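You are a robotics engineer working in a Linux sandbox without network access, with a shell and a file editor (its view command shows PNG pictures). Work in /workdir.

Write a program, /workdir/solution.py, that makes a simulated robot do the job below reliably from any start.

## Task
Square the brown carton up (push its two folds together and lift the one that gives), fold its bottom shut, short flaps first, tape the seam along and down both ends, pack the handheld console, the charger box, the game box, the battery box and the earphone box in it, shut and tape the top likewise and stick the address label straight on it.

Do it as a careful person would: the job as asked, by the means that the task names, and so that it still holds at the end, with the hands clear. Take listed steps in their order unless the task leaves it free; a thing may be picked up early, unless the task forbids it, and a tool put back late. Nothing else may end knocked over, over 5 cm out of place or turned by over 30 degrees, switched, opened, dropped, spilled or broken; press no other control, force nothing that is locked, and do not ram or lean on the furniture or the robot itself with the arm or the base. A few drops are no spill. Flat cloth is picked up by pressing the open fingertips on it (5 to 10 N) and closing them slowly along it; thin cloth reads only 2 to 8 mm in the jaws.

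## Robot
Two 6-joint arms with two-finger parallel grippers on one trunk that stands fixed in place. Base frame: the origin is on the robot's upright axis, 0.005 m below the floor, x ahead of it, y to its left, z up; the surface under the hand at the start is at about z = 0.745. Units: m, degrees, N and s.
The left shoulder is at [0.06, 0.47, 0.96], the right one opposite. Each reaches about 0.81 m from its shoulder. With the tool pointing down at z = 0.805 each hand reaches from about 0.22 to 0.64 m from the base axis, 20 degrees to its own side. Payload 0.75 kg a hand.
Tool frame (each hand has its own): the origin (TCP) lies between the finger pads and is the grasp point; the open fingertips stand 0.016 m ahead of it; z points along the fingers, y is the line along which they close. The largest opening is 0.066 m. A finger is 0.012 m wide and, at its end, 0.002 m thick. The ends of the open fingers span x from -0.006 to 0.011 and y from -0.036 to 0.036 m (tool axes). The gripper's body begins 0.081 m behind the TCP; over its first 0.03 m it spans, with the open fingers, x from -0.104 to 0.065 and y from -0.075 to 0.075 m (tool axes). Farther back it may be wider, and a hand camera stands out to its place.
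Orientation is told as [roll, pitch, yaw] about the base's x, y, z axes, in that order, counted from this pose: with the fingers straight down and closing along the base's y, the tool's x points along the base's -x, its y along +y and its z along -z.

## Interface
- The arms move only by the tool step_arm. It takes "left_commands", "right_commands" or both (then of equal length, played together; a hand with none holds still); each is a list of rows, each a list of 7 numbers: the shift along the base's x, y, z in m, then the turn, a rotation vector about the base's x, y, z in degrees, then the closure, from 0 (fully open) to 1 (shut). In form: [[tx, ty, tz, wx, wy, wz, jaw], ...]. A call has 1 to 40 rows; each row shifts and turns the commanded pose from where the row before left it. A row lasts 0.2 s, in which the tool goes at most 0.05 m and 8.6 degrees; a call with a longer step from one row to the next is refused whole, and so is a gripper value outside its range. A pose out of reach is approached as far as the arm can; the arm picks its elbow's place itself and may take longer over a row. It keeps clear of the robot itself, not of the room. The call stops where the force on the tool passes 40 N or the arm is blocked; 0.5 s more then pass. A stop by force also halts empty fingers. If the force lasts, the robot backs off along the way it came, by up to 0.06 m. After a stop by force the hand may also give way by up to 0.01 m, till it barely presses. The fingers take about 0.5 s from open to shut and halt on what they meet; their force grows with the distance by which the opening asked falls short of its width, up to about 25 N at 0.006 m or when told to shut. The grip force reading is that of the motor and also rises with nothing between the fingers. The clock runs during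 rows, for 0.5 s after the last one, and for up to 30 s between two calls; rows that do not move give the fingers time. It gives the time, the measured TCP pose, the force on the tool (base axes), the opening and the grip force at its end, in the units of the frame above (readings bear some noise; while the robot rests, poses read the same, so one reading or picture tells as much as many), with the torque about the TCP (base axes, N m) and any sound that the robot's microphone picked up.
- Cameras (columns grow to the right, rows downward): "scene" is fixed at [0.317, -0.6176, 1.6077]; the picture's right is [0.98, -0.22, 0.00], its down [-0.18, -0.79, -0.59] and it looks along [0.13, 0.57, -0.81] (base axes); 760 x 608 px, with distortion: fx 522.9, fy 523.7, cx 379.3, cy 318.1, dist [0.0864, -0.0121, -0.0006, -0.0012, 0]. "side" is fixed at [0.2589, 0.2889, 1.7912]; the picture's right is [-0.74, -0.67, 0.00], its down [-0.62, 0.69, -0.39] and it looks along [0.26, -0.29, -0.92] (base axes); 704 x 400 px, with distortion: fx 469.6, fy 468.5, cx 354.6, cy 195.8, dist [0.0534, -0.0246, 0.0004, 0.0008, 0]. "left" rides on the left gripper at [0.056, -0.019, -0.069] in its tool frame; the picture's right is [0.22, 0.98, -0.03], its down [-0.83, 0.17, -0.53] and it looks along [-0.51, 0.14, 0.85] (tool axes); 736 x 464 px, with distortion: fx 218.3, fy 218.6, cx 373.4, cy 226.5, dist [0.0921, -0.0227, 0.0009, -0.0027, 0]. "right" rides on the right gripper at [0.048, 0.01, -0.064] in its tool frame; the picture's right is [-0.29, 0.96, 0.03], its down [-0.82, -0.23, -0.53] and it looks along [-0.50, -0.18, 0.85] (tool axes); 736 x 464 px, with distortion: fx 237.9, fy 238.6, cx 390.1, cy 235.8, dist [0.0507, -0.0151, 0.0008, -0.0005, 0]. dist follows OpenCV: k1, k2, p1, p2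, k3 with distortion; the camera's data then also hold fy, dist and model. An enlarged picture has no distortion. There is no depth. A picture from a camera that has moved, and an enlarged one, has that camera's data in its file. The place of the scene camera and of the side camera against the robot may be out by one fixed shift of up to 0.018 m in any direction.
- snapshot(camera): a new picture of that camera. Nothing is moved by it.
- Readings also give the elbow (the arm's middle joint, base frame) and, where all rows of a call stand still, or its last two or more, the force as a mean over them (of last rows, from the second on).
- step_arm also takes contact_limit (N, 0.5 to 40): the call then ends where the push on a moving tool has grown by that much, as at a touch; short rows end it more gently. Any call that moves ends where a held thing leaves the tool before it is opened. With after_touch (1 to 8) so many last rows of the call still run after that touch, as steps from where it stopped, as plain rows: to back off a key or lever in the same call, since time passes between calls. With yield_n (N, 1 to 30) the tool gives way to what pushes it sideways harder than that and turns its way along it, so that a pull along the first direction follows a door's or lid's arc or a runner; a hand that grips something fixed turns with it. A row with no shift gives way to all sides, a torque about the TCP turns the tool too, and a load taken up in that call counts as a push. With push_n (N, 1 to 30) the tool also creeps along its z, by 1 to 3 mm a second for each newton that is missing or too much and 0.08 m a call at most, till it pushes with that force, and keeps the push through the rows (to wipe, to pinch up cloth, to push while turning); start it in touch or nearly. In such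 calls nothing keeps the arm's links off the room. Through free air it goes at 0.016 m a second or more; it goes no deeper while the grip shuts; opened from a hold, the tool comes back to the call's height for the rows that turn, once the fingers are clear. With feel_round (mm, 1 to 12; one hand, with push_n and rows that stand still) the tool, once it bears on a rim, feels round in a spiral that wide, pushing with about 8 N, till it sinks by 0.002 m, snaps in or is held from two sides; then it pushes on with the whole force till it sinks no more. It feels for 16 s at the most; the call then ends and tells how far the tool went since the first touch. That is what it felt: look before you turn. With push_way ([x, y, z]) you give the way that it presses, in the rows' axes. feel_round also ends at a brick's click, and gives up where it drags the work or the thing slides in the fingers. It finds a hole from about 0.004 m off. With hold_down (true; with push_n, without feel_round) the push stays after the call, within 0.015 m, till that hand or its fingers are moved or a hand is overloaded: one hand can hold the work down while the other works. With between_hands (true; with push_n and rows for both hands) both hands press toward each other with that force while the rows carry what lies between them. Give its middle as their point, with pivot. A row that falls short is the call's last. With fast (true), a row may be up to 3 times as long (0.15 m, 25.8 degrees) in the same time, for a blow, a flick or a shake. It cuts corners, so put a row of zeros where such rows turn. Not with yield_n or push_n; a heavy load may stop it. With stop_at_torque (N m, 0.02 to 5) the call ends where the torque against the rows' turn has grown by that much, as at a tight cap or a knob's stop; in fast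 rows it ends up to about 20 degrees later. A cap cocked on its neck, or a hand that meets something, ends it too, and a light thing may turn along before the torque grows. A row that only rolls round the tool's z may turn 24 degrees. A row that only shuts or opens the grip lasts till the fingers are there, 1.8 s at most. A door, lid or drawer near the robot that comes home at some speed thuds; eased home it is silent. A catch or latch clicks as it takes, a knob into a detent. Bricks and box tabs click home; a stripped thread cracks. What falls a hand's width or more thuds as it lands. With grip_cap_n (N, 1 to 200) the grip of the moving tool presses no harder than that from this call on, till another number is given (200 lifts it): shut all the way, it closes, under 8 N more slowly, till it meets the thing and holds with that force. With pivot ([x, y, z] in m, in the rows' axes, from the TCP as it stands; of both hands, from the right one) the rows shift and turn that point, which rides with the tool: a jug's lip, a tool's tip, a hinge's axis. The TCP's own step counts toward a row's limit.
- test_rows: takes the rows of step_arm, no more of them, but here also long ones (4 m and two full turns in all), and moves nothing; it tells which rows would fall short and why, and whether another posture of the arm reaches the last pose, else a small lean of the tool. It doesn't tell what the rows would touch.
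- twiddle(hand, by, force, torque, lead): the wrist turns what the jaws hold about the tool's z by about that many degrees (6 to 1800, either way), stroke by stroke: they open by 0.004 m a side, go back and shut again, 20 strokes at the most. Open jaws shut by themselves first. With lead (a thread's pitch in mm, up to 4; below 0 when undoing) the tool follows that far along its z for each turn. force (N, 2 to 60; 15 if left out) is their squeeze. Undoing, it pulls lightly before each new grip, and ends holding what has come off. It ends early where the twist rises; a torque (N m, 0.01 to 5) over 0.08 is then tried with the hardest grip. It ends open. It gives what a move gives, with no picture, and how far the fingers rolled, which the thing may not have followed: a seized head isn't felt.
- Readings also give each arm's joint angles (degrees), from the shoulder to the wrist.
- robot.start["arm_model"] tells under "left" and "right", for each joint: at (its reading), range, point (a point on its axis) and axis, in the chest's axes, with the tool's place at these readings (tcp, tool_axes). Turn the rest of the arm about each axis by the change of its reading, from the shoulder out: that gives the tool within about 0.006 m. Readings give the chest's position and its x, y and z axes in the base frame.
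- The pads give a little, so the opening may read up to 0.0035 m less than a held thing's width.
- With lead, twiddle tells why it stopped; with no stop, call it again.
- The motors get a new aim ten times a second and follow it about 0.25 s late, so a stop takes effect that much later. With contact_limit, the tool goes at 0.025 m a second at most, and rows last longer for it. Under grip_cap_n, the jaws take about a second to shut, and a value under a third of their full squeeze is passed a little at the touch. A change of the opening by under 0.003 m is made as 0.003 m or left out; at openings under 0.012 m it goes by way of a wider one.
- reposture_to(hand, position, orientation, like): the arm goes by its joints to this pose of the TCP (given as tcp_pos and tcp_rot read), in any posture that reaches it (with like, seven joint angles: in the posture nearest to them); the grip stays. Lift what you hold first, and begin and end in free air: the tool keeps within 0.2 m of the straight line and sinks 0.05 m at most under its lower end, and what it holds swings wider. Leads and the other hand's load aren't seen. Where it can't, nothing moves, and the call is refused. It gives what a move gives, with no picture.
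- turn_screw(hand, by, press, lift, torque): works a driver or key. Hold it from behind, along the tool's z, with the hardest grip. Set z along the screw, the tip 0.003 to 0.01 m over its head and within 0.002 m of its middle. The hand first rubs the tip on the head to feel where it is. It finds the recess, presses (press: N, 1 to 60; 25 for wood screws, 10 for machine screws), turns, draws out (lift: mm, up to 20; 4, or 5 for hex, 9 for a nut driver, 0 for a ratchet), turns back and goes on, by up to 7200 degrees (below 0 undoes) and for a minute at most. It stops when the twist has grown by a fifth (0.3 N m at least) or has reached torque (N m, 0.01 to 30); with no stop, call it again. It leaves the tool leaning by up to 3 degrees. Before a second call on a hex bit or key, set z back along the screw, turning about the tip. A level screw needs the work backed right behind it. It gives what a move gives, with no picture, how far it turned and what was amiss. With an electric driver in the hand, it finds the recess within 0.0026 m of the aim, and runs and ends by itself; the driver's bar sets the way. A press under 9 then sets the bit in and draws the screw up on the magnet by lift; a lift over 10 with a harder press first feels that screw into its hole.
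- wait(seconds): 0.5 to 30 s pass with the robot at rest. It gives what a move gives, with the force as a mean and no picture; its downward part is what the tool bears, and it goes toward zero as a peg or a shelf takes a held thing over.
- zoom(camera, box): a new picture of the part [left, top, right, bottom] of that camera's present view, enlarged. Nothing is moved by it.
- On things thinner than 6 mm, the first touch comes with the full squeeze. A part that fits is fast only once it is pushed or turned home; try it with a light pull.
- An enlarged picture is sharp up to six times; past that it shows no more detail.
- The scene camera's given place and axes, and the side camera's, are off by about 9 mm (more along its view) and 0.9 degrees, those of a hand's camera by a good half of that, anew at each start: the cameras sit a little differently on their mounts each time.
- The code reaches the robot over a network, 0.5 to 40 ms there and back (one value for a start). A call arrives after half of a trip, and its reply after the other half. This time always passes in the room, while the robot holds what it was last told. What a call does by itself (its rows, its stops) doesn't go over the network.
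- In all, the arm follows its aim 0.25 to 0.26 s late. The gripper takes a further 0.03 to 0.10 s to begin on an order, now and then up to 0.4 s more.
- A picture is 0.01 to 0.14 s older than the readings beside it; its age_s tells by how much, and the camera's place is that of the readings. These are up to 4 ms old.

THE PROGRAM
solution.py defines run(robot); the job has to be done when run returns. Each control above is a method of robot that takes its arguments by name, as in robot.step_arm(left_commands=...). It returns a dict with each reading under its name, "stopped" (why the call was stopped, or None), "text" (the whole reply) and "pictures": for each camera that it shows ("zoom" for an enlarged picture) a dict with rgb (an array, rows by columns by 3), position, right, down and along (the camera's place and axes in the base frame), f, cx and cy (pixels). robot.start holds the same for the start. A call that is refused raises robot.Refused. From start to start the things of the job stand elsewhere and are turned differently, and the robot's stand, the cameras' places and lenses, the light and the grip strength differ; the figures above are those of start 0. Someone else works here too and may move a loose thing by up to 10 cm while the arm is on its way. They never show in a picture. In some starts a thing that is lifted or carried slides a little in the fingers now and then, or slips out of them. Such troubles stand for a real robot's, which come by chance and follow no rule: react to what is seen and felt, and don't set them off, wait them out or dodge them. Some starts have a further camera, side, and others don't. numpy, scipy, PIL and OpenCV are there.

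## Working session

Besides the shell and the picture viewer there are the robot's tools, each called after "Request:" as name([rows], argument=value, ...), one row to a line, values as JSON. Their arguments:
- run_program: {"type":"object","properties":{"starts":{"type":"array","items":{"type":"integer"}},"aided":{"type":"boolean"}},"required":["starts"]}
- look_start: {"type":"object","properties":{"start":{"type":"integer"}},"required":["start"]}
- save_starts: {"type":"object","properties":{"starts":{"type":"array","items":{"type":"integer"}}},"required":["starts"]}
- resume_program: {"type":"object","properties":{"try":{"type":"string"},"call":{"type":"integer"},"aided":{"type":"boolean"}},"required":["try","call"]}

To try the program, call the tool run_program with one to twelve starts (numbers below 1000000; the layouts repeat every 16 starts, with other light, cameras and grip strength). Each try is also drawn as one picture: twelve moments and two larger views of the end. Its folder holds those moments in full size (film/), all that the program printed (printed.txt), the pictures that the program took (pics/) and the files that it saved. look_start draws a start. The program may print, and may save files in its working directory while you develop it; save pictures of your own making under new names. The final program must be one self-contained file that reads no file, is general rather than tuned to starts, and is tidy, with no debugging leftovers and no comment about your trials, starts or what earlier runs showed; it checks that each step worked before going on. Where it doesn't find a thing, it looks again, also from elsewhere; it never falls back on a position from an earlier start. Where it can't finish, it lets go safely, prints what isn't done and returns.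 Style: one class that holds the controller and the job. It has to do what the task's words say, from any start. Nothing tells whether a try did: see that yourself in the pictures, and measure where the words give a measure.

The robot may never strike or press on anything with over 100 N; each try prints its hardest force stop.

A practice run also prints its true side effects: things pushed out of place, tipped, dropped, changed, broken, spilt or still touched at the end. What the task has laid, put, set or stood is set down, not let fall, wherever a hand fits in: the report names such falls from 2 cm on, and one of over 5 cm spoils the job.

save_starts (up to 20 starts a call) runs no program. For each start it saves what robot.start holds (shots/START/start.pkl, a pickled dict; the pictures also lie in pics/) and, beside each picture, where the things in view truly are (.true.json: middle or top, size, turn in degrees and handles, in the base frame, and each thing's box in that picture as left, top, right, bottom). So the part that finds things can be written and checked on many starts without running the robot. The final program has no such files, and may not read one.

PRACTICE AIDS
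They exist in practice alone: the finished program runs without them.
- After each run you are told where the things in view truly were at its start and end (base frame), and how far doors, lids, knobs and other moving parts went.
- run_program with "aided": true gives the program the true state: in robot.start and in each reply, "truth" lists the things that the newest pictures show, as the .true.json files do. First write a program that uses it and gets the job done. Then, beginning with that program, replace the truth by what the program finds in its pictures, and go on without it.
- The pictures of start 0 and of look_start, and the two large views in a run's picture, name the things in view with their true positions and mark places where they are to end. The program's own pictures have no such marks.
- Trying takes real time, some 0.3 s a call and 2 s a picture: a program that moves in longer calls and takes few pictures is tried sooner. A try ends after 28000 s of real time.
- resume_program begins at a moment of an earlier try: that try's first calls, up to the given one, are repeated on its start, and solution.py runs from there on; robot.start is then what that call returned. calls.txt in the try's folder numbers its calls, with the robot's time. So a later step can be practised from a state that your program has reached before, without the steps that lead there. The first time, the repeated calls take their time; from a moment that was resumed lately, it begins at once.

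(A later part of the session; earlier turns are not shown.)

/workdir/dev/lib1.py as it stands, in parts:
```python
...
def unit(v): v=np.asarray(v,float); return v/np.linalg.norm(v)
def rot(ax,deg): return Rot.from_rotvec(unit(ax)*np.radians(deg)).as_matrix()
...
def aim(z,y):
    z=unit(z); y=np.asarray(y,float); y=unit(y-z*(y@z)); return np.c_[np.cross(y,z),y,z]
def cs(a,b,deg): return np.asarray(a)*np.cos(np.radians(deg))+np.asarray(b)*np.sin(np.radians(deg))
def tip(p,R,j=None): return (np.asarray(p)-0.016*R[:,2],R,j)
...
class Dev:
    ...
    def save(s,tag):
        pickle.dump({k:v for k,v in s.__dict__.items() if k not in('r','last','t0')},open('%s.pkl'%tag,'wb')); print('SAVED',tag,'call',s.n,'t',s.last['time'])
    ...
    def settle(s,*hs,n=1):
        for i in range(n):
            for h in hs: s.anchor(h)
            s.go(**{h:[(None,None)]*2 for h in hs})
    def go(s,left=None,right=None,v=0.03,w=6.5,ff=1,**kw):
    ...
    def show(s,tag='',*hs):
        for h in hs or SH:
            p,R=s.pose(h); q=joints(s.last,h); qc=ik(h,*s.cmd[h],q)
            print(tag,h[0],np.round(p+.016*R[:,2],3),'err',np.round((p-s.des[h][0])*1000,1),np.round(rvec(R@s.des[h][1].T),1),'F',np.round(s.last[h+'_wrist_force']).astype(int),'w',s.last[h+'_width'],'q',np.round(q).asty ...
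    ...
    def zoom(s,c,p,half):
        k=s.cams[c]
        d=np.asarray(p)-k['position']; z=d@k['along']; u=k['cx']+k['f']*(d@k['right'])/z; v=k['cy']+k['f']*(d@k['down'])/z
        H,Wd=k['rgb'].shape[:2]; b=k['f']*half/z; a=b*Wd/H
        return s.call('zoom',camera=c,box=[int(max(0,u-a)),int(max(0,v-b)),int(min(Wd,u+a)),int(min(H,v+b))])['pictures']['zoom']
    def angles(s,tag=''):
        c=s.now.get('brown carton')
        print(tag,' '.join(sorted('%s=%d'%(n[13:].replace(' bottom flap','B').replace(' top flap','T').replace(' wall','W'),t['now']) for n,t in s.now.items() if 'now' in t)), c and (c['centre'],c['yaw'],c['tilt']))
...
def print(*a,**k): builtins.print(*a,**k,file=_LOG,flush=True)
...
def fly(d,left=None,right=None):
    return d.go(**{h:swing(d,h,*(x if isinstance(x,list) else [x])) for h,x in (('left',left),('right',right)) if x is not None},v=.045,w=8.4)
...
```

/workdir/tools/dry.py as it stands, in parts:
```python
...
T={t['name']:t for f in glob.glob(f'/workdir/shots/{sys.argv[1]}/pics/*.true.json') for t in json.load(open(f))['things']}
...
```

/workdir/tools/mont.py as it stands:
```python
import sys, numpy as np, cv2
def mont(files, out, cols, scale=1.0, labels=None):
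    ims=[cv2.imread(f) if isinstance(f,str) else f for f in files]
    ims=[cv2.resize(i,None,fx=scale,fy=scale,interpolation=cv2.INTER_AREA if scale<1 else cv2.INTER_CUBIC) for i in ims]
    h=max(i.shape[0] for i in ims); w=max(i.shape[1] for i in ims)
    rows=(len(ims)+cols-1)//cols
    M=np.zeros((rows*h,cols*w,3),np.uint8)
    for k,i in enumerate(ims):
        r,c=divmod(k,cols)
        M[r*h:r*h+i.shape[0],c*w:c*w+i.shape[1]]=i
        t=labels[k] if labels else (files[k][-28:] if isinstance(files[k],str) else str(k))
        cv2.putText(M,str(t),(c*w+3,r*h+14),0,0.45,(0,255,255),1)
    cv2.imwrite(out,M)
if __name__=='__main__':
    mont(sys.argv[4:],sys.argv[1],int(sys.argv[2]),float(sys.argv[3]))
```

```bash
cd /workdir && cat dev/lib1.py && cat dev/e16.py
```

```text
import numpy as np, json, time, pickle, cv2
from scipy.spatial.transform import Rotation as Rot
np.set_printoptions(precision=4, suppress=True, linewidth=200)
DOWN=np.diag([-1.,1,-1]); X,Y,Z=np.eye(3)
def unit(v): v=np.asarray(v,float); return v/np.linalg.norm(v)
def rot(ax,deg): return Rot.from_rotvec(unit(ax)*np.radians(deg)).as_matrix()
def rvec(R): return np.degrees(Rot.from_matrix(R).as_rotvec())
def rmat(v): return Rot.from_rotvec(np.radians(v)).as_matrix()
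def aim(z,y):
    z=unit(z); y=np.asarray(y,float); y=unit(y-z*(y@z)); return np.c_[np.cross(y,z),y,z]
def cs(a,b,deg): return np.asarray(a)*np.cos(np.radians(deg))+np.asarray(b)*np.sin(np.radians(deg))
def tip(p,R,j=None): return (np.asarray(p)-0.016*R[:,2],R,j)
exec(open('/workdir/dev/kin.py').read())
FR=np.array([.15,.95,.42,.18,.2,.27])
GIVE=np.array([.35,.216,.25,.65,.4,3])
def sag(q):
    h='right'; p,R,e,w=fk(h,q,True); A=Rz(q[0])@Ry(q[1]+q[2]); c=w+.09*R[:,2]; t=lambda r,a:np.cross(r,-Z)@a
    return np.array([0,2*t(c-SH[h],A[:,1])+2.5*t(e-SH[h],A[:,1]),1.5*t(c-e,A[:,1]),3*t(c-w,A[:,2]),1.5*t(c-w,A@Rz(q[3])@Y),0])
class Dev:
    def __init__(s,robot,resume=None):
        s.r=robot; s.last=robot.start; s.t0=time.time(); s.F={h:np.zeros(3) for h in SH}
        if resume:
            s.__dict__.update(pickle.load(open('/workdir/runs/%s.pkl'%resume,'rb')))
        else:
            s.cmd={}; s.des={}; s.jaw={}; s.T={}; s.fs={}; s.bias={}; s.q={}; s.n=0; s.cams=dict(robot.start['pictures']); s.cam0={h:s.pose(h) for h in SH}
            for h in SH:
                s.jaw[h]=0.; s.sync(h); s.bias[h]=np.zeros(6)
                p,R=fk(h,s.q[h]-sag(s.q[h])); s.cmd[h]=(p,DOWN)
        s.note(robot.start)
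    def save(s,tag):
        pickle.dump({k:v for k,v in s.__dict__.items() if k not in('r','last','t0')},open('%s.pkl'%tag,'wb')); print('SAVED',tag,'call',s.n,'t',s.last['time'])
    def call(s,name,**kw):
        r=getattr(s.r,name)(**kw); s.n+=1; s.note(r)
        if 'left_tcp_pos' in r: s.last=r
        return r
    def sync(s,h):
        s.F[h]=np.zeros(3); s.cmd[h]=s.des[h]=s.pose(h); s.q[h]=joints(s.last,h); s.fs[h]=np.clip(sag(s.q[h])/FR,-1,1)
    def note(s,r):
        for t in r.get('truth') or []: s.T[t['name']]=t
        s.now={t['name']:t for t in r.get('truth') or []}
    def pose(s,h):
        return np.array(s.last[h+'_tcp_pos']),Rot.from_euler('xyz',s.last[h+'_tcp_rot'],degrees=True).as_matrix()@DOWN
    def anchor(s,h):
        p,R=s.pose(h); q=joints(s.last,h); q2=ik(h,p,R,q); q=q if q2 is None else q2
        pa,Ra=fk(h,q-sag(q)+FR*s.fs[h]+GIVE*(jac(h,q)[:3].T@s.F[h])); s.bias[h]=np.r_[s.cmd[h][0]-pa,rvec(s.cmd[h][1]@Ra.T)]; s.q[h]=q
    def settle(s,*hs,n=1):
        for i in range(n):
            for h in hs: s.anchor(h)
            s.go(**{h:[(None,None)]*2 for h in hs})
    def go(s,left=None,right=None,v=0.03,w=6.5,ff=1,**kw):
        W={h:(x if isinstance(x,list) else [x]) for h,x in (('left',left),('right',right)) if x is not None}
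        n=max(len(x) for x in W.values()); rows={h:[] for h in W}
        for i in range(n):
            seg={};k=1
            for h,x in W.items():
                p,R,j,F=(tuple(x[i])+(None,)*3)[:4] if i<len(x) else (None,)*4
                F0=s.F[h]; s.F[h]=F0 if F is None else F*np.ones(3)
                p0,R0=s.des[h]; p=p0 if p is None else np.array(p,float); R=R0 if R is None else R
                if j is not None: s.jaw[h]=j
                seg[h]=(p0,R0,p-p0,rvec(R@R0.T),F0); s.des[h]=(p,R); k=max(k,int(np.linalg.norm(s.F[h]-F0)/4))
                k=max(k,int(np.ceil(max(np.linalg.norm(seg[h][2])/v,np.linalg.norm(seg[h][3])/w)-1e-9)))
            for a in range(1,k+1):
                st={}
                for h in W:
                    p0,R0,dp,dr,F0=seg[h]; p,R=p0+dp*a/k,rmat(dr*a/k)@R0; q=ik(h,p,R)
                    if q is None or (q<LO).any() or (q>HI).any() or q[4]<12 or np.abs(q-s.q[h]).max()>40: raise RuntimeError('unreachable %s %s %s'%(h,p,q))
                    if ff: s.fs[h]=np.clip(s.fs[h]+(q-s.q[h])/.08,-1,1)
                    s.q[h]=q
                    F=F0+(s.F[h]-F0)*a/k; p,R=fk(h,q-sag(q)+FR*s.fs[h]+(GIVE*(jac(h,q)[:3].T@F) if F.any() else 0)); p=p+s.bias[h][:3]; R=rmat(s.bias[h][3:])@R
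                    st[h]=np.r_[p-s.cmd[h][0],rvec(R@s.cmd[h][1].T)]; s.cmd[h]=(p,R)
                m=int(max(1,*[np.ceil(max(np.linalg.norm(x[:3])/.0499,np.linalg.norm(x[3:])/8.55)) for x in st.values()]))
                for h in W: rows[h]+=[list(map(float,st[h]/m))+[float(s.jaw[h])]]*m
        N=len(next(iter(rows.values())))
        for a in range(0,N,40):
            s.call('step_arm',**{h+'_commands':rows[h][a:a+40] for h in W},**kw)
            extra=[l for l in s.last['text'].split('\n') if not l.startswith(('time','left_','right_','chest','left joints','right joints','stops so'))]
            if extra: print('  !!',extra)
            if s.last['stopped']:
                for h in W: s.sync(h)
                return False
        return True
    def show(s,tag='',*hs):
        for h in hs or SH:
            p,R=s.pose(h); q=joints(s.last,h); qc=ik(h,*s.cmd[h],q)
            print(tag,h[0],np.round(p+.016*R[:,2],3),'err',np.round((p-s.des[h][0])*1000,1),np.round(rvec(R@s.des[h][1].T),1),'F',np.round(s.last[h+'_wrist_force']).astype(int),'w',s.last[h+'_width'],'q',np.round(q).astype(int),'dq',None if qc is None else np.round(q-qc-sag(q),1))
    def snap(s,c): return s.call('snapshot',camera=c)['pictures'][c]
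    def zoom(s,c,p,half):
        k=s.cams[c]
        d=np.asarray(p)-k['position']; z=d@k['along']; u=k['cx']+k['f']*(d@k['right'])/z; v=k['cy']+k['f']*(d@k['down'])/z
        H,Wd=k['rgb'].shape[:2]; b=k['f']*half/z; a=b*Wd/H
        return s.call('zoom',camera=c,box=[int(max(0,u-a)),int(max(0,v-b)),int(min(Wd,u+a)),int(min(H,v+b))])['pictures']['zoom']
    def angles(s,tag=''):
        c=s.now.get('brown carton')
        print(tag,' '.join(sorted('%s=%d'%(n[13:].replace(' bottom flap','B').replace(' top flap','T').replace(' wall','W'),t['now']) for n,t in s.now.items() if 'now' in t)), c and (c['centre'],c['yaw'],c['tilt']))
import builtins
_LOG=open('log.txt','w')
def print(*a,**k): builtins.print(*a,**k,file=_LOG,flush=True)
def frame(d):
    c=d.T['brown carton']; a=np.radians(c['yaw']); u=np.array([np.cos(a),np.sin(a),0]); f=np.cross(Z,u)  # u: to the right, f: away
    C=np.array(c['centre']); C[2]=d.z0
    return C,u,f
def wall(d):
    for n in ('left','right','back'):
        t=d.now.get('brown carton %s wall'%n)
        if t: return 180-t['now'] if n=='back' else t['now']
def campose(d,h,eye,target,up=Z):
    k=d.cams[h]; p0=d.cam0[h]
    Rc=p0[1].T@np.c_[k['right'],k['down'],k['along']]; pc=p0[1].T@(k['position']-p0[0])
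    a=unit(np.asarray(target)-eye); A=aim(a,np.cross(up,a)); B=aim(Rc[:,2],Y); R=A@B.T
    return (np.asarray(eye)-R@pc,R)
def hzoom(d,h,P,half):
    k=d.cams[h]; p0=d.cam0[h]; p,R=d.pose(h); Rc=R@p0[1].T@np.c_[k['right'],k['down'],k['along']]; pc=p+R@p0[1].T@(k['position']-p0[0])
    c=Rc.T@(P-pc); u=k['cx']+k['f']*c[0]/c[2]; v=k['cy']+k['f']*c[1]/c[2]; b=k['f']*half/c[2]; a=b*1.58
    return d.call('zoom',camera=h,box=[int(max(0,u-a)),int(max(0,v-b)),int(min(736,u+a)),int(min(464,v+b))])['pictures']['zoom']
def gun(d,tag=''):
    g=d.now.get('red tape gun'); print(tag,'gun',g and (g['centre'],g['yaw'],g['tilt'],g.get('handles')),'w',d.last['right_width'],d.last['right_finger_force'],'F',d.last['right_wrist_force'],d.last['right_moment'])
def gunpose(d,P,s,tilt):
    a=cs(-Z,-s,tilt); b=cs(-s,Z,tilt); A=np.c_[a,b,np.cross(a,b)]; G=P-A@[.1415,-.0505,0]; R=A@d.held[1].T
    return (G-R@d.held[0],R)
def branch(h,pose,sign):
    q=ik(h,*pose[:2]); w=lambda x:(x+180)%360-180
    return q if sign>0 else np.array([*q[:3],w(q[3]+180),-q[4],w(q[5]+180)])
def viaq(d,h,q1,step=6):
    q0=d.q[h]; n=int(np.abs(q1-q0).max()/step)+1
    return [fk(h,q0+(q1-q0)*i/n) for i in range(1,n+1)]

def swing(d,h,*poses,v=.04,w=7.):
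    out=[]; p0=d.des[h][0]; q0=d.q[h]
    for P in poses:
        q1=ik(h,*P[:2])
        if q1 is None: raise RuntimeError('unreachable %s %s'%(h,P[0]))
        n=int(max(np.abs(q1-q0)[3:].max()/w,np.linalg.norm(P[0]-p0)/v))+1
        for i in range(1,n+1):
            q=q0+(q1-q0)*i/n; p=p0+(P[0]-p0)*i/n
            for _ in range(6):
                J=jac(h,q)[:3,:3]; q[:3]+=np.degrees(np.linalg.solve(J.T@J+1e-4*np.eye(3),J.T@(p-fk(h,q)[0]))); q[2]=max(q[2],16)
            out.append(fk(h,q)+tuple(P[2:]))
        out[-1]=tuple(P); p0,q0=P[0],q1
    return out
def fly(d,left=None,right=None):
    return d.go(**{h:swing(d,h,*(x if isinstance(x,list) else [x])) for h,x in (('left',left),('right',right)) if x is not None},v=.045,w=8.4)
def parts(d):
    for n,t in d.now.items():
        if 'carton' in n: print('   ',n[6:],{k:v for k,v in t.items() if k in('centre','yaw','tilt','now','pivot','axis','top')})
def clamp(M,e,rho,half,F,beta=25,j=0):
    y=cs(np.cross(Z,e),Z,rho); dn=np.cross(y,e)
    return dict(left=tip(M-half*e,aim(cs(e,dn,beta),y),j)+(F*e,),right=tip(M+half*e,aim(cs(-e,dn,beta),-y),j)+(-F*e,))
def seq(L): return {h:[x[h] for x in L] for h in L[0]}
def notch(h,Hg,e,a,r=.055,back=0.,tau=None,gap=.002):
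    """upper fingertip on the flap at angle a, lower one just outside the wall"""
    T=r*cs(Z,e,a)-.003*cs(e,-Z,a); ins=T@e+gap
    if tau is None: tau=max(35,np.degrees(np.arccos(np.clip(ins/.068,.26,1))))
    z=cs(-Z,e,tau); up=cs(e,Z,tau); R=aim(z,up if h=='right' else -up)
    return tip(Hg+T-.034*up-back*e,R,0)
def across(Hg,e,a,r=.058,tau=60,j=0):
    T=r*cs(Z,e,a)-.005*cs(e,-Z,a); return tip(Hg+T,aim(cs(-Z,e,tau),np.cross(Z,e)),j)
def along(h,Hg,e,a,r=.055,tau=25):
    T=r*cs(Z,e,a)-.002*cs(e,-Z,a); return tip(Hg+T,aim(cs(-Z,e,tau),e if h=='right' else -e),1)
def run(robot):
    d=Dev(robot,'025_start9/'+('b' if robot.start['time']<160 else 'c'))
    t=d.T['brown carton back bottom flap']; e=unit(t['axis']); e=e*np.sign(-e[1]); Q=np.r_[t['centre'][:2],d.z0+.225]; R=aim(cs(-Z,e,28),np.cross(Z,e))
    fly(d,left=[(d.des['left'][0]+[0,.05,.06],d.des['left'][1]),tip(Q+.05*Z,R,.3)],right=(d.des['right'][0]+[0,-.15,.05],d.des['right'][1])); d.settle('left')
    d.go(left=[tip(Q,R)]+[(None,None,1)]*4+[tip(Q+.02*Z,R)],v=.015); d.angles()
    Q=np.array([.41,.06,d.z0+.225]); R=Rot.from_euler('x',-2,degrees=True).as_matrix()@aim(cs(-Z,X,28),Y)
    d.go(left=tip(Q+.02*Z,R)); d.go(left=[tip(Q,R)]+[(None,None,0)]*3+[tip(Q+.045*Z,R)],v=.012); d.snap('side'); d.angles()
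    A,B=[np.array(d.T['brown carton %s bottom flap'%n]['pivot']) for n in('back','front')]; e=unit(B-A); print(A,B)
    N=lambda a,**k:dict(left=across(A,e,a,r=.05,**k),right=across(B,-e,a,r=.05,**k))
    fly(d,left=[tip(Q+.06*Z+.1*Y,R),N(-25)['left']],right=N(-25)['right']); d.settle('left','right'); d.show(); d.save('a'); a0=-10
    for a1 in (10,20,35,60,80,90):
        d.go(**seq([N(a) for a in np.linspace(a0,a1,int(abs(a1-a0)/8)+1)])); a0=a1; d.angles(a1); print(d.last['left_wrist_force'],d.last['right_wrist_force'])
        if a1 in(20,60,90): d.zoom('scene',(A+B)/2,.2)
    d.show(); d.save('b')
    d.go(**seq([N(a) for a in (70,50,30,10)])); d.angles()
```

```bash
cd /workdir && cat dev/lib1.py dev/e16.py > solution.py && cat dev/kin.py tools/last.sh tools/dry.py tools/base.py
```

```text
SH={'left':np.array([.06,.47,.96]),'right':np.array([.06,-.47,.96])}
SG={'left':np.array([-1,1,1,-1,1,-1.]),'right':np.ones(6)}
LO=np.array([-175,-104,2,-175,-105,-175.]); HI=np.array([175,70,178,175,126,175.])
def Rz(a): c,s=np.cos(np.radians(a)),np.sin(np.radians(a)); return np.array([[c,-s,0],[s,c,0],[0,0,1]])
def Ry(a): c,s=np.cos(np.radians(a)),np.sin(np.radians(a)); return np.array([[c,0,s],[0,1,0],[-s,0,c]])
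def fk(h,q,full=False):
    A=Rz(q[0])@Ry(q[1]); e=SH[h]+A@[.06,0,.3]; B=A@Ry(q[2]); w=e+.3*B[:,2]; R=B@Rz(q[3])@Ry(q[4])@Rz(q[5])
    return (w+.1997*R[:,2],R,e,w) if full else (w+.1997*R[:,2],R)
def ik(h,p,R,near=None):
    w=p-.1997*R[:,2]-SH[h]; r=np.hypot(w[0],w[1]); D=np.linalg.norm(w); a=np.hypot(.06,.3); o=np.degrees(np.arctan2(.06,.3))
    c=(D*D-a*a-.09)/(2*a*.3)
    if c>1: return None
    b=np.arccos(c); q0=np.degrees(np.arctan2(w[1],w[0])); q1=np.degrees(np.arctan2(r,w[2])-np.arctan2(.3*np.sin(b),a+.3*np.cos(b)))-o; q2=np.degrees(b)+o
    M=(Rz(q0)@Ry(q1+q2)).T@R
    q4=np.degrees(np.arccos(np.clip(M[2,2],-1,1))); q3=np.degrees(np.arctan2(M[1,2],M[0,2])); q5=np.degrees(np.arctan2(M[2,1],-M[2,0]))
    A=np.array([q0,q1,q2,q3,q4,q5]); wrap=lambda x:(x+180)%360-180
    B=np.array([q0,q1,q2,wrap(q3+180),-q4,wrap(q5+180)])
    if near is None: return A
    return min((A,B),key=lambda x:np.abs(x-near).sum())
def joints(r,h): return np.array(r[h+'_joint angles'])[[0,1,3,4,5,6]]*SG[h]
def jac(h,q):
    p,R=fk(h,q); J=np.zeros((6,6))
    for i in range(6):
        dq=np.array(q,float); dq[i]+=1e-3; p2,R2=fk(h,dq); J[:3,i]=(p2-p)/np.radians(1e-3); J[3:,i]=rvec(R2@R.T)/1e-3
    return J
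#!/bin/bash
# usage: last.sh cols scale [pattern]  -> prints log, montage of pics in tmp/m.png
cd /workdir; R=${RUN:-$(ls -dt runs/* | head -1)}; echo $R; cat $R/log.txt
python3 tools/mont.py tmp/m.png $1 $2 $(ls $R/pics/*.png | grep -v /000_ | grep -E "${3:-.}")
"""kinematic dry run of solution.py: dry.py start [resume pkl]"""
import sys,os,glob,runpy
exec(open('/workdir/tools/base.py').read())
st=pickle.load(open(f'/workdir/shots/{sys.argv[1]}/start.pkl','rb'))
T={t['name']:t for f in glob.glob(f'/workdir/shots/{sys.argv[1]}/pics/*.true.json') for t in json.load(open(f))['things']}
class R:
    class Refused(Exception): pass
    def __init__(s):
        s.P={h:(np.array(st[h+'_tcp_pos']),DOWN) for h in SH}; s.q={h:joints(st,h) for h in SH}; s.t=0; s.w={h:.066 for h in SH}
        if len(sys.argv)>2:
            D=pickle.load(open('/workdir/runs/%s.pkl'%sys.argv[2],'rb')); s.P=dict(D['cmd']); s.q=dict(D['q']); T.update(D['T'])
        s.start=s.out()
    def out(s):
        r=dict(st); r['truth']=list(T.values()); r['time']=s.t; r['pictures']=dict(st['pictures'],zoom=st['pictures']['scene'])
        for h in SH:
            p,R=s.P[h]; q=ik(h,p,R,s.q[h]); s.q[h]=s.q[h] if q is None else q
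            r[h+'_tcp_pos']=list(p); r[h+'_tcp_rot']=list(Rot.from_matrix(R@DOWN).as_euler('xyz',degrees=True)); r[h+'_joint angles']=list(np.insert(s.q[h]*SG[h],2,0)); r[h+'_width']=s.w[h]
        return r
    def step_arm(s,**k):
        for h in SH:
            rows=k.get(h+'_commands') or []
            for x in rows: s.P[h]=(s.P[h][0]+x[:3],rmat(x[3:6])@s.P[h][1]); s.w[h]=.066*(1-x[6]); q=ik(h,*s.P[h],s.q[h]); s.q[h]=s.q[h] if q is None else q
            if rows: n=len(rows)
        s.t+=.2*n+.5; return s.out()
    def __getattr__(s,n): return lambda **k:s.out()
os.chdir('/workdir/tmp'); r=R(); runpy.run_path('/workdir/solution.py')['run'](r); print('dry ok, %.0f s'%r.t)
import re
src=open('/workdir/dev/lib0.py').read().split('import builtins')[0]
exec(src); exec(open('/workdir/dev/kin.py').read())
import sys; sys.path.insert(0,'/workdir/tools')
from mont import mont
from scipy.optimize import least_squares
class Cam:
    def __init__(s,k):
        s.p=np.array(k['position'],float); s.R=Rot.from_matrix(np.c_[k['right'],k['down'],k['along']]).as_matrix(); s.f=np.array([k['f'],k.get('fy',k['f'])]); s.c=np.array([k['cx'],k['cy']]); s.d=np.array(k.get('dist',[0]*5),float); s.rgb=k.get('rgb')
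    def proj(s,P,dx=None):
        p,R=(s.p,s.R) if dx is None else (s.p+dx[:3]*1e-3,rmat(dx[3:6])@s.R)
        c=(np.asarray(P)-p)@R; z=np.maximum(c[...,2],1e-3); x,y=c[...,0]/z,c[...,1]/z; r=np.minimum(x*x+y*y,3.5); k1,k2,p1,p2,_=s.d; g=1+k1*r+k2*r*r
        return np.stack([x*g+2*p1*x*y*(r<3.5)+p2*(r+2*x*x)*(r<3.5),y*g+p1*(r+2*y*y)*(r<3.5)+2*p2*x*y*(r<3.5)],-1)*s.f+s.c
    def ray(s,uv):
        K=np.array([[s.f[0],0,s.c[0]],[0,s.f[1],s.c[1]],[0,0,1]]); n=cv2.undistortPoints(np.array(uv,float).reshape(-1,1,2),K,s.d).reshape(-1,2)
        return np.c_[n,np.ones(len(n))]@s.R.T
    def onz(s,uv,z):
        r=s.ray(uv); return s.p+r*((z-s.p[2])/r[:,2:3])
def load(f):
    k=json.load(open(f[:-4]+'.json')); k['rgb']=cv2.imread(f)[...,::-1].copy(); return Cam(k)
def rect(c,yaw,a,b,z):
    u=Rz(yaw)@X; f=Rz(yaw)@Y; c=np.r_[c[:2],z]; P=[c+i*a/2*u+j*b/2*f for i,j in((-1,-1),(1,-1),(1,1),(-1,1))]; return [(P[i],P[(i+1)%4]) for i in range(4)]
def truth_segs(T):
    S=[]
    for n,t in T.items():
        if n=='brown carton':
            u=Rz(t['yaw'])@X; f=np.cross(Z,u); c=np.array(t['centre'])+.075*u; S+=rect(c,t['yaw'],.364,.251,c[2]+.008); c[2]+=.01
            for g in(-1,1):
                for e in(-.003,.003): S.append((c+(e-.035)*u+g*.05*f,c+(e-.035)*u+g*.125*f))
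        elif 'foot_top_z' in t and 'gun' not in n and ('box' in n or 'board' in n or 'label' in n or 'handheld' in n) and t['centre'][1]>-.55: S+=rect(t['centre'],t['yaw'],*t['size'][:2],t['foot_top_z'][1])
    return S
def draw(im,cam,S,col,dx=None):
    for a,b in S:
        P=np.linspace(a,b,12)
        if ((P-cam.p)@cam.R[:,2]).min()<.02: continue
        cv2.polylines(im,[np.int32(np.clip(cam.proj(P,dx),-3000,3000)*8)],False,col,1,cv2.LINE_AA,3)
def topdown(cam,z,x0,x1,y0,y1,res=.001,grid=.05):
    xs=np.arange(x1,x0,-res); ys=np.arange(y1,y0,-res); P=np.stack([*np.meshgrid(xs,ys,indexing='ij'),np.full((len(xs),len(ys)),z)],-1)
    uv=cam.proj(P).astype(np.float32); im=cv2.remap(cam.rgb[...,::-1].copy(),uv[...,0],uv[...,1],cv2.INTER_CUBIC)
    if grid:
        for x in np.arange(np.ceil(x0/grid)*grid,x1,grid):
            for y in np.arange(np.ceil(y0/grid)*grid,y1,grid): cv2.circle(im,(int((y1-y)/res),int((x1-x)/res)),1,(0,255,0),-1)
    return im
def truth(n): return {t['name']:t for f in glob.glob(f'/workdir/shots/{n}/pics/*.true.json') for t in json.load(open(f))['things']}
def start(n): return pickle.load(open(f'/workdir/shots/{n}/start.pkl','rb'))
import glob
def tablez(T):
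    return T['brown carton']['foot_top_z'][0] if 'brown carton' in T else T['address label']['centre'][2]-.083
```

Request:
resume_program(try="025_start9", call=89, aided=true)

```text
start 9: the program ran to its end; ended at 176 s after 18 calls; force stops 4, the hardest at 40 N; side effects: pk carton back bottom is still touched; pk carton front bottom is still touched; picture: runs/026_start9/film.png
truly, at the start (base frame, m): brown carton middle [0.445, 0.083, 0.742], turned -89.0 degrees; handheld console middle [0.365, 0.463, 0.758], turned -125.0 degrees; brown carton inside top [0.4, 0.082, 0.819], turned -89.0 degrees; charger box middle [0.446, 0.345, 0.766], turned 147.0 degrees; game box middle [0.476, 0.452, 0.758], turned -5.0 degrees; battery box middle [0.55, 0.344, 0.759], turned -125.0 degrees; earphone box middle [0.582, 0.459, 0.762], turned -120.0 degrees; address label middle [0.39, -0.376, 0.823], turned -91.0 degrees; brown carton back bottom flap middle [0.359, -0.069, 0.751], turned to 0.0 degrees (shut 90.0, open 0.0); brown carton right bottom flap middle [0.363, -0.104, 0.744], turned to -0.0 degrees (shut 90.0, open 0.0); brown carton back wall middle [0.448, -0.067, 0.751], turned to 178.0 degrees (shut 90.0, open 0.0); brown carton front bottom flap middle [0.356, 0.081, 0.742], turned to 0.0 degrees (shut 90.0, open 0.0); brown carton right wall middle [0.448, -0.102, 0.744], turned to 2.0 degrees (shut 90.0, open 0.0); brown carton left bottom flap middle [0.359, 0.116, 0.748], turned to 0.0 degrees (shut 90.0, open 0.0); brown carton left wall middle [0.444, 0.118, 0.748], turned to 2.0 degrees (shut 90.0, open 0.0); brown carton back top flap middle [0.536, -0.065, 0.751], turned to 0.0 degrees (shut 90.0, open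 0.0)
truly, at the end (base frame, m): brown carton middle [0.409, -0.075, 0.867], turned -3.0 degrees; handheld console middle [0.365, 0.463, 0.758], turned -125.0 degrees; brown carton inside top [0.414, 0.002, 0.911], turned -3.0 degrees; charger box middle [0.446, 0.345, 0.766], turned 147.0 degrees; game box middle [0.476, 0.452, 0.758], turned -5.0 degrees; battery box middle [0.55, 0.344, 0.759], turned -125.0 degrees; earphone box middle [0.582, 0.459, 0.762], turned -120.0 degrees; address label middle [0.39, -0.376, 0.823], turned -91.0 degrees; brown carton front bottom flap middle [0.409, -0.072, 0.955], turned to 3.4 degrees (shut 90.0, open 0.0); brown carton back bottom flap middle [0.419, 0.076, 0.955], turned to 3.8 degrees (shut 90.0, open 0.0); brown carton right bottom flap middle [0.496, -0.003, 0.937], turned to 51.8 degrees (shut 90.0, open 0.0); brown carton back wall middle [0.419, 0.079, 0.867], turned to 90.3 degrees (shut 90.0, open 0.0); brown carton right wall middle [0.526, -0.005, 0.867], turned to 89.7 degrees (shut 90.0, open 0.0); brown carton left bottom flap middle [0.329, 0.007, 0.94], turned to 45.0 degrees (shut 90.0, open 0.0); brown carton front top flap middle [0.409, -0.074, 0.778], turned to 0.4 degrees (shut 90.0, open 0.0); brown carton back top flap middle [0.419, 0.078, 0.778], turned to 1.0 degrees (shut 90.0, open 0.0)
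truly, parts that move: brown carton back bottom flap turns from 90 (shut) to 0 (open) degrees: 0 at the start, -2.3 to 3.9 on the way, 3.8 at the end; brown carton right bottom flap turns from 90 (shut) to 0 (open) degrees: -0 at the start, -0 to 101.9 on the way, 51.8 at the end; brown carton back wall turns from 90 (shut) to 0 (open) degrees: 178 at the start, 90.3 to 178 on the way, 90.3 at the end; brown carton front bottom flap turns from 90 (shut) to 0 (open) degrees: 0 at the start, -1.8 to 3.6 on the way, 3.4 at the end; brown carton right wall turns from 90 (shut) to 0 (open) degrees: 2 at the start, 2 to 89.7 on the way, 89.7 at the end; brown carton left bottom flap turns from 90 (shut) to 0 (open) degrees: 0 at the start, 0 to 89.8 on the way, 45 at the end; brown carton left wall turns from 90 (shut) to 0 (open) degrees: 2 at the start, 2 to 89.7 on the way, 89.7 at the end; brown carton back top flap turns from 90 (shut) to 0 (open) degrees: 0 at the start, 0 to 1.3 on the way, 1 at the end
```

```bash
cd /workdir && tools/last.sh 2 0.9
```

```text
runs/026_start9
 backB=-2 backT=0 backW=92 frontB=-1 leftB=45 leftW=87 rightB=51 rightW=87 ([0.337, 0.063, 0.882], -90.0, 88)
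 backB=-1 backT=0 backW=92 frontB=-1 leftB=44 leftW=87 rightB=51 rightW=87 ([0.406, -0.088, 0.867], 0.0, 90)
[0.413 0.066 0.917] [ 0.406 -0.088  0.917]
 l [0.414 0.091 0.96 ] err [ 0.  -0.2 -0.4] [-0.1 -0.1 -0. ] F [ 9 -4 -2] w 0.066 q [-28  19 102 -73  55 109] dq [-0.4  1.1 -0.6  0.  -0.5  0.1]
 r [ 0.405 -0.113  0.96 ] err [ 0.5  1.  -0.5] [ 0.3  0.2 -0.3] F [-6 -4  1] w 0.066 q [  27   14  111   78   51 -112] dq [-0.5 -0.5  1.1  0.9  0.6 -1.9]
SAVED a call 97 t 167.5
10 backB=3 backW=90 frontB=3 frontT=1 leftB=44 leftW=89 rightB=51 rightW=89 ([0.406, -0.083, 0.867], -3.0, 90)
[-6.8, 12.8, 0.9] [-7.1, -13.6, 0.9]
20 backB=3 backW=90 frontB=3 frontT=1 leftB=44 leftW=89 rightB=51 rightW=89 ([0.406, -0.083, 0.867], -2.0, 90)
[-6.4, 23.8, 1.8] [-7.2, -23.3, 0.6]
35 backB=3 backW=90 frontB=3 frontT=0 leftB=44 leftW=89 rightB=51 rightW=89 ([0.407, -0.081, 0.867], -2.0, 90)
[-6.2, 36.6, 3.0] [-9.2, -36.8, 1.7]
  !! ['stopped in row 4 (right hand): the force on the tool passed its limit at 40 N (the readings are from after the stop); the commanded pose is now the measured one']
60 backB=3 backW=90 frontB=3 frontT=-1 leftB=45 leftW=89 rightB=51 rightW=89 ([0.407, -0.079, 0.867], -1.0, 90)
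[6.4, -1.2, -1.2] [5.4, 2.3, -1.4]
  !! ['stopped in row 5 (left hand): the force on the tool passed its limit at 40 N (the readings are from after the stop); the commanded pose is now the measured one']
80 backB=3 backW=90 frontB=3 frontT=-1 leftB=45 leftW=89 rightB=51 rightW=89 ([0.407, -0.077, 0.867], -3.0, 90)
[4.0, -0.6, 0.8] [1.3, 0.6, 0.3]
  !! ['stopped in row 4 (left hand): the force on the tool passed its limit at 40 N (the readings are from after the stop); the commanded pose is now the measured one']
90 backB=2 backT=1 backW=90 frontB=2 frontT=0 leftB=45 rightB=51 rightW=89 ([0.408, -0.073, 0.867], -3.0, 90)
[-2.5, 2.9, -1.9] [4.6, 2.0, -2.4]
 l [0.469 0.083 0.933] err [0. 0. 0.] [0. 0. 0.] F [-2  3 -2] w 0.066 q [-28  26  95 -73  48 109] dq [ 0.  -1.4 -0.5 -0.1 -0.1  0. ]
 r [ 0.452 -0.084  0.933] err [0. 0. 0.] [0. 0. 0.] F [ 5  2 -2] w 0.066 q [  30   22  102   78   43 -111] dq [ 0.  -1.2 -0.5  0.1  0.1  0. ]
SAVED b call 106 t 174.7
  !! ['stopped in row 5 (left hand): the force on the tool passed its limit at 40 N (the readings are from after the stop); the commanded pose is now the measured one']
 backB=3 backT=1 backW=90 frontB=3 frontT=0 leftB=45 rightB=51 rightW=89 ([0.409, -0.075, 0.867], -3.0, 90)
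```

View /workdir/tmp/m.png

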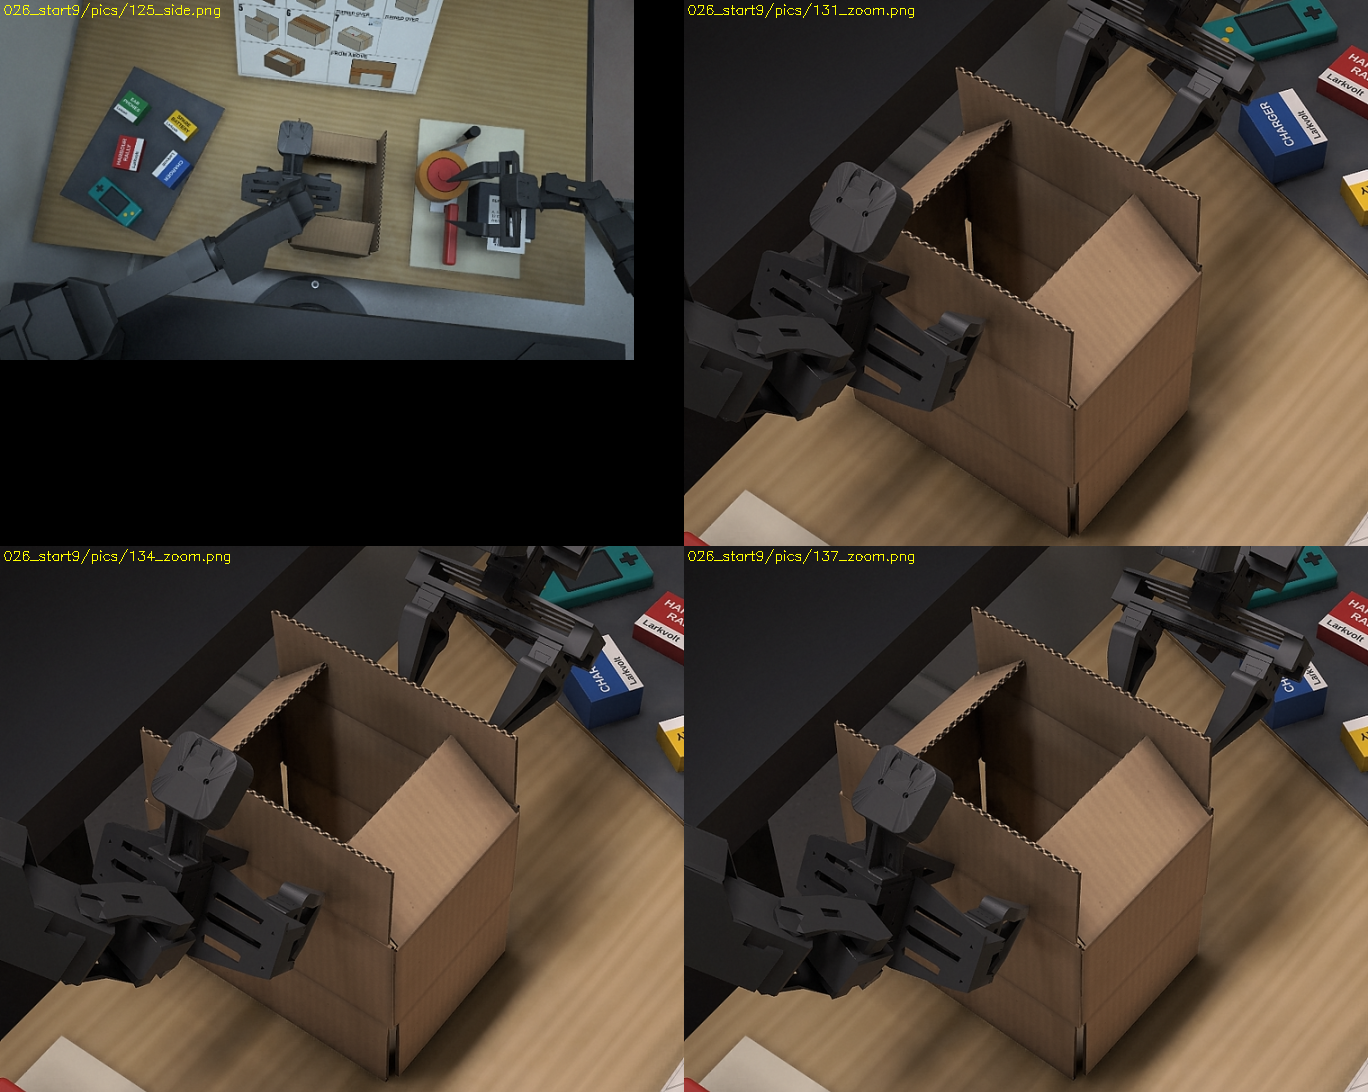

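```bash
cd /workdir
cat > dev/e17.py <<'E'
def run(robot):
    d=Dev(robot,'026_start9/a')
    A,B=[np.array(d.T['brown carton %s bottom flap'%n]['pivot']) for n in('left','right')]; e=unit(B-A); l=np.cross(Z,e); print(A,B)
    home={h:(d.des[h][0]+[0,.07*g,.06],d.des[h][1]) for h,g in(('left',1),('right',-1))}
    d.go(**home)
    for h,g,H,i in(('left',1,A,e),('right',-1,B,-e)):
        R=aim(cs(-Z,-g*l,25),g*e); P=lambda a,z,j=None:tip(H+a*i+z*Z-g*.028*l,R,j)
        fly(d,**{h:P(.016,.1,.33)}); d.settle(h)
        for z in (.03,0,-.02,-.04):
            d.go(**{h:P(.016,z)},v=.012); d.angles(z); d.show('',h)
        d.zoom('scene',(A+B)/2,.2)
        for a,j in((.011,.55),(.007,.7),(.004,.8),(.003,1)):
            d.go(**{h:[P(a,-.045,j)]*3},v=.012); d.angles(j); d.show('',h)
        d.zoom('scene',(A+B)/2,.2)
        d.go(**{h:[P(.016,-.04,.33)]*3+[P(.016,.1)]},v=.015); d.angles(); fly(d,**{h:home[h]})
    d.zoom('scene',(A+B)/2,.2); d.save('a')
E
cat dev/lib1.py dev/e17.py > solution.py; python3 tools/dry.py 9 026_start9/a; tail -5 tmp/log.txt
```

```text
0.8 backB=-1 backT=0 backW=92 frontB=-1 frontT=1 leftB=44 leftT=0 leftW=87 rightB=51 rightT=0 rightW=87 ([0.406, -0.088, 0.867], 0.0, 90)
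 l [ 0.304 -0.041  0.882] err [ 1.4 -2.1 13.6] [-1.3 -0.7  0. ] F [0 0 0] w 0.013199999999999998 q [-60  30  82 -17  46  40] dq [ 0.  -1.5 -0.5 -0.1 -0.   0. ]
1 backB=-1 backT=0 backW=92 frontB=-1 frontT=1 leftB=44 leftT=0 leftW=87 rightB=51 rightT=0 rightW=87 ([0.406, -0.088, 0.867], 0.0, 90)
 l [ 0.303 -0.041  0.882] err [ 1.3 -2.1 13.6] [-1.3 -0.7  0. ] F [0 0 0] w 0.0 q [-60  30  82 -17  46  40] dq [ 0.  -1.5 -0.5 -0.1 -0.   0. ]
 backB=-1 backT=0 backW=92 frontB=-1 frontT=1 leftB=44 leftT=0 leftW=87 rightB=51 rightT=0 rightW=87 ([0.406, -0.088, 0.867], 0.0, 90)Traceback (most recent call last):
  File "/workdir/tools/dry.py", line 26, in <module>
    os.chdir('/workdir/tmp'); r=R(); runpy.run_path('/workdir/solution.py')['run'](r); print('dry ok, %.0f s'%r.t)
                                     ~~~~~~~~~~~~~~~~~~~~~~~~~~~~~~~~~~~~~~~~~~~~~^^^
  File "/workdir/solution.py", line 166, in run
    fly(d,**{h:P(.016,.1,.33)}); d.settle(h)
    ~~~^^^^^^^^^^^^^^^^^^^^^^^^
  File "/workdir/solution.py", line 141, in fly
    return d.go(**{h:swing(d,h,*(x if isinstance(x,list) else [x])) for h,x in (('left',left),('right',right)) if x is not None},v=.045,w=8.4)
                     ~~~~~^^^^^^^^^^^^^^^^^^^^^^^^^^^^^^^^^^^^^^^^^
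  File "/workdir/solution.py", line 131, in swing
    if q1 is None: raise RuntimeError('unreachable %s %s'%(h,P[0]))
                   ^^^^^^^^^^^^^^^^^^^^^^^^^^^^^^^^^^^^^^^^^^^^^^^^
RuntimeError: unreachable right [0.505  0.0102 1.0275]
```

```bash
cd /workdir && cat > dev/e17.py <<'E'
def run(robot):
    d=Dev(robot,'026_start9/a')
    A,B=[np.array(d.T['brown carton %s bottom flap'%n]['pivot']) for n in('left','right')]; e=unit(B-A); l=np.cross(Z,e); print(A,B)
    home={h:(d.des[h][0]+[0,.07*g,.06],d.des[h][1]) for h,g in(('left',1),('right',-1))}
    d.go(**home)
    for h,g,H,i in(('left',1,A,e),('right',-1,B,-e)):
        R=aim(cs(-Z,-g*l,25),g*e); P=lambda a,z,j=None,t=0:tip(H+a*i+z*Z-g*.028*l,rot(l,-t)@R,j); t=20*(h=='right')
        fly(d,**{h:P(.016,.1,.33,t)}); d.settle(h)
        for z in (.03,0,-.02,-.04):
            d.go(**{h:P(.016,z,None,t*max(z+.03,0)/.13)},v=.012); d.angles(z); d.show('',h)
        d.zoom('scene',(A+B)/2,.2)
        for a,j in((.011,.55),(.007,.7),(.004,.8),(.003,1)):
            d.go(**{h:[P(a,-.045,j)]*3},v=.012); d.angles(j); d.show('',h)
        d.zoom('scene',(A+B)/2,.2)
        d.go(**{h:[P(.016,-.04,.33)]*3+[P(.016,.1,None,t)]},v=.015); d.angles(); fly(d,**{h:home[h]})
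    d.zoom('scene',(A+B)/2,.2); d.save('a')
E
cat dev/lib1.py dev/e17.py > solution.py; python3 tools/dry.py 9 026_start9/a 2>&1 | tail -1
```

```text
RuntimeError: unreachable right [0.51   0.0102 0.8825] None
```

```bash
cd /workdir && sed -i 's/-g\*l,25)/-g*l,30-5*g)/' dev/e17.py && cat dev/lib1.py dev/e17.py > solution.py; python3 tools/dry.py 9 026_start9/a 2>&1 | tail -1
```

```text
dry ok, 37 s
```

Request:
resume_program(try="026_start9", call=97, aided=true)

```text
start 9: the program ran to its end; ended at 211 s after 30 calls; force stops 0; side effects: none; picture: runs/027_start9/film.png
truly, at the start (base frame, m): brown carton middle [0.445, 0.083, 0.742], turned -89.0 degrees; handheld console middle [0.365, 0.463, 0.758], turned -125.0 degrees; brown carton inside top [0.4, 0.082, 0.819], turned -89.0 degrees; charger box middle [0.446, 0.345, 0.766], turned 147.0 degrees; game box middle [0.476, 0.452, 0.758], turned -5.0 degrees; battery box middle [0.55, 0.344, 0.759], turned -125.0 degrees; earphone box middle [0.582, 0.459, 0.762], turned -120.0 degrees; address label middle [0.39, -0.376, 0.823], turned -91.0 degrees; brown carton back bottom flap middle [0.359, -0.069, 0.751], turned to 0.0 degrees (shut 90.0, open 0.0); brown carton right bottom flap middle [0.363, -0.104, 0.744], turned to -0.0 degrees (shut 90.0, open 0.0); brown carton back wall middle [0.448, -0.067, 0.751], turned to 178.0 degrees (shut 90.0, open 0.0); brown carton front bottom flap middle [0.356, 0.081, 0.742], turned to 0.0 degrees (shut 90.0, open 0.0); brown carton right wall middle [0.448, -0.102, 0.744], turned to 2.0 degrees (shut 90.0, open 0.0); brown carton left bottom flap middle [0.359, 0.116, 0.748], turned to 0.0 degrees (shut 90.0, open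 0.0); brown carton left wall middle [0.444, 0.118, 0.748], turned to 2.0 degrees (shut 90.0, open 0.0); brown carton back top flap middle [0.536, -0.065, 0.751], turned to 0.0 degrees (shut 90.0, open 0.0)
truly, at the end (base frame, m): brown carton middle [0.451, -0.069, 0.867], turned -30.0 degrees; handheld console middle [0.365, 0.463, 0.758], turned -125.0 degrees; brown carton inside top [0.49, -0.002, 0.911], turned -30.0 degrees; charger box middle [0.446, 0.345, 0.766], turned 147.0 degrees; game box middle [0.476, 0.452, 0.758], turned -5.0 degrees; battery box middle [0.55, 0.344, 0.759], turned -125.0 degrees; earphone box middle [0.582, 0.459, 0.762], turned -120.0 degrees; address label middle [0.39, -0.376, 0.823], turned -91.0 degrees; brown carton front bottom flap middle [0.451, -0.069, 0.955], turned to -1.3 degrees (shut 90.0, open 0.0); brown carton left bottom flap middle [0.419, 0.037, 0.94], turned to 46.7 degrees (shut 90.0, open 0.0); brown carton back bottom flap middle [0.535, 0.062, 0.955], turned to -1.3 degrees (shut 90.0, open 0.0); brown carton left wall middle [0.396, 0.052, 0.867], turned to 87.2 degrees (shut 90.0, open 0.0); brown carton back wall middle [0.534, 0.061, 0.867], turned to 92.8 degrees (shut 90.0, open 0.0); brown carton right bottom flap middle [0.559, -0.04, 0.926], turned to 70.7 degrees (shut 90.0, open 0.0); red tape gun middle [0.45, -0.258, 0.777], turned -1.0 degrees; brown carton front top flap middle [0.451, -0.068, 0.778], turned to 0.1 degrees (shut 90.0, open 0.0)
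truly, parts that move: brown carton back bottom flap turns from 90 (shut) to 0 (open) degrees: 0 at the start, -3.4 to 0 on the way, -1.3 at the end; brown carton right bottom flap turns from 90 (shut) to 0 (open) degrees: -0 at the start, -0 to 127.1 on the way, 70.7 at the end; brown carton back wall turns from 90 (shut) to 0 (open) degrees: 178 at the start, 92 to 178 on the way, 92.8 at the end; brown carton front bottom flap turns from 90 (shut) to 0 (open) degrees: 0 at the start, -1.5 to 0 on the way, -1.3 at the end; brown carton right wall turns from 90 (shut) to 0 (open) degrees: 2 at the start, 2 to 88 on the way, 87.2 at the end; brown carton left bottom flap turns from 90 (shut) to 0 (open) degrees: 0 at the start, 0 to 98.5 on the way, 46.7 at the end; brown carton left wall turns from 90 (shut) to 0 (open) degrees: 2 at the start, 2 to 88 on the way, 87.2 at the end; brown carton back top flap turns from 90 (shut) to 0 (open) degrees: 0 at the start, 0 to 4.1 on the way, 0.8 at the end
```

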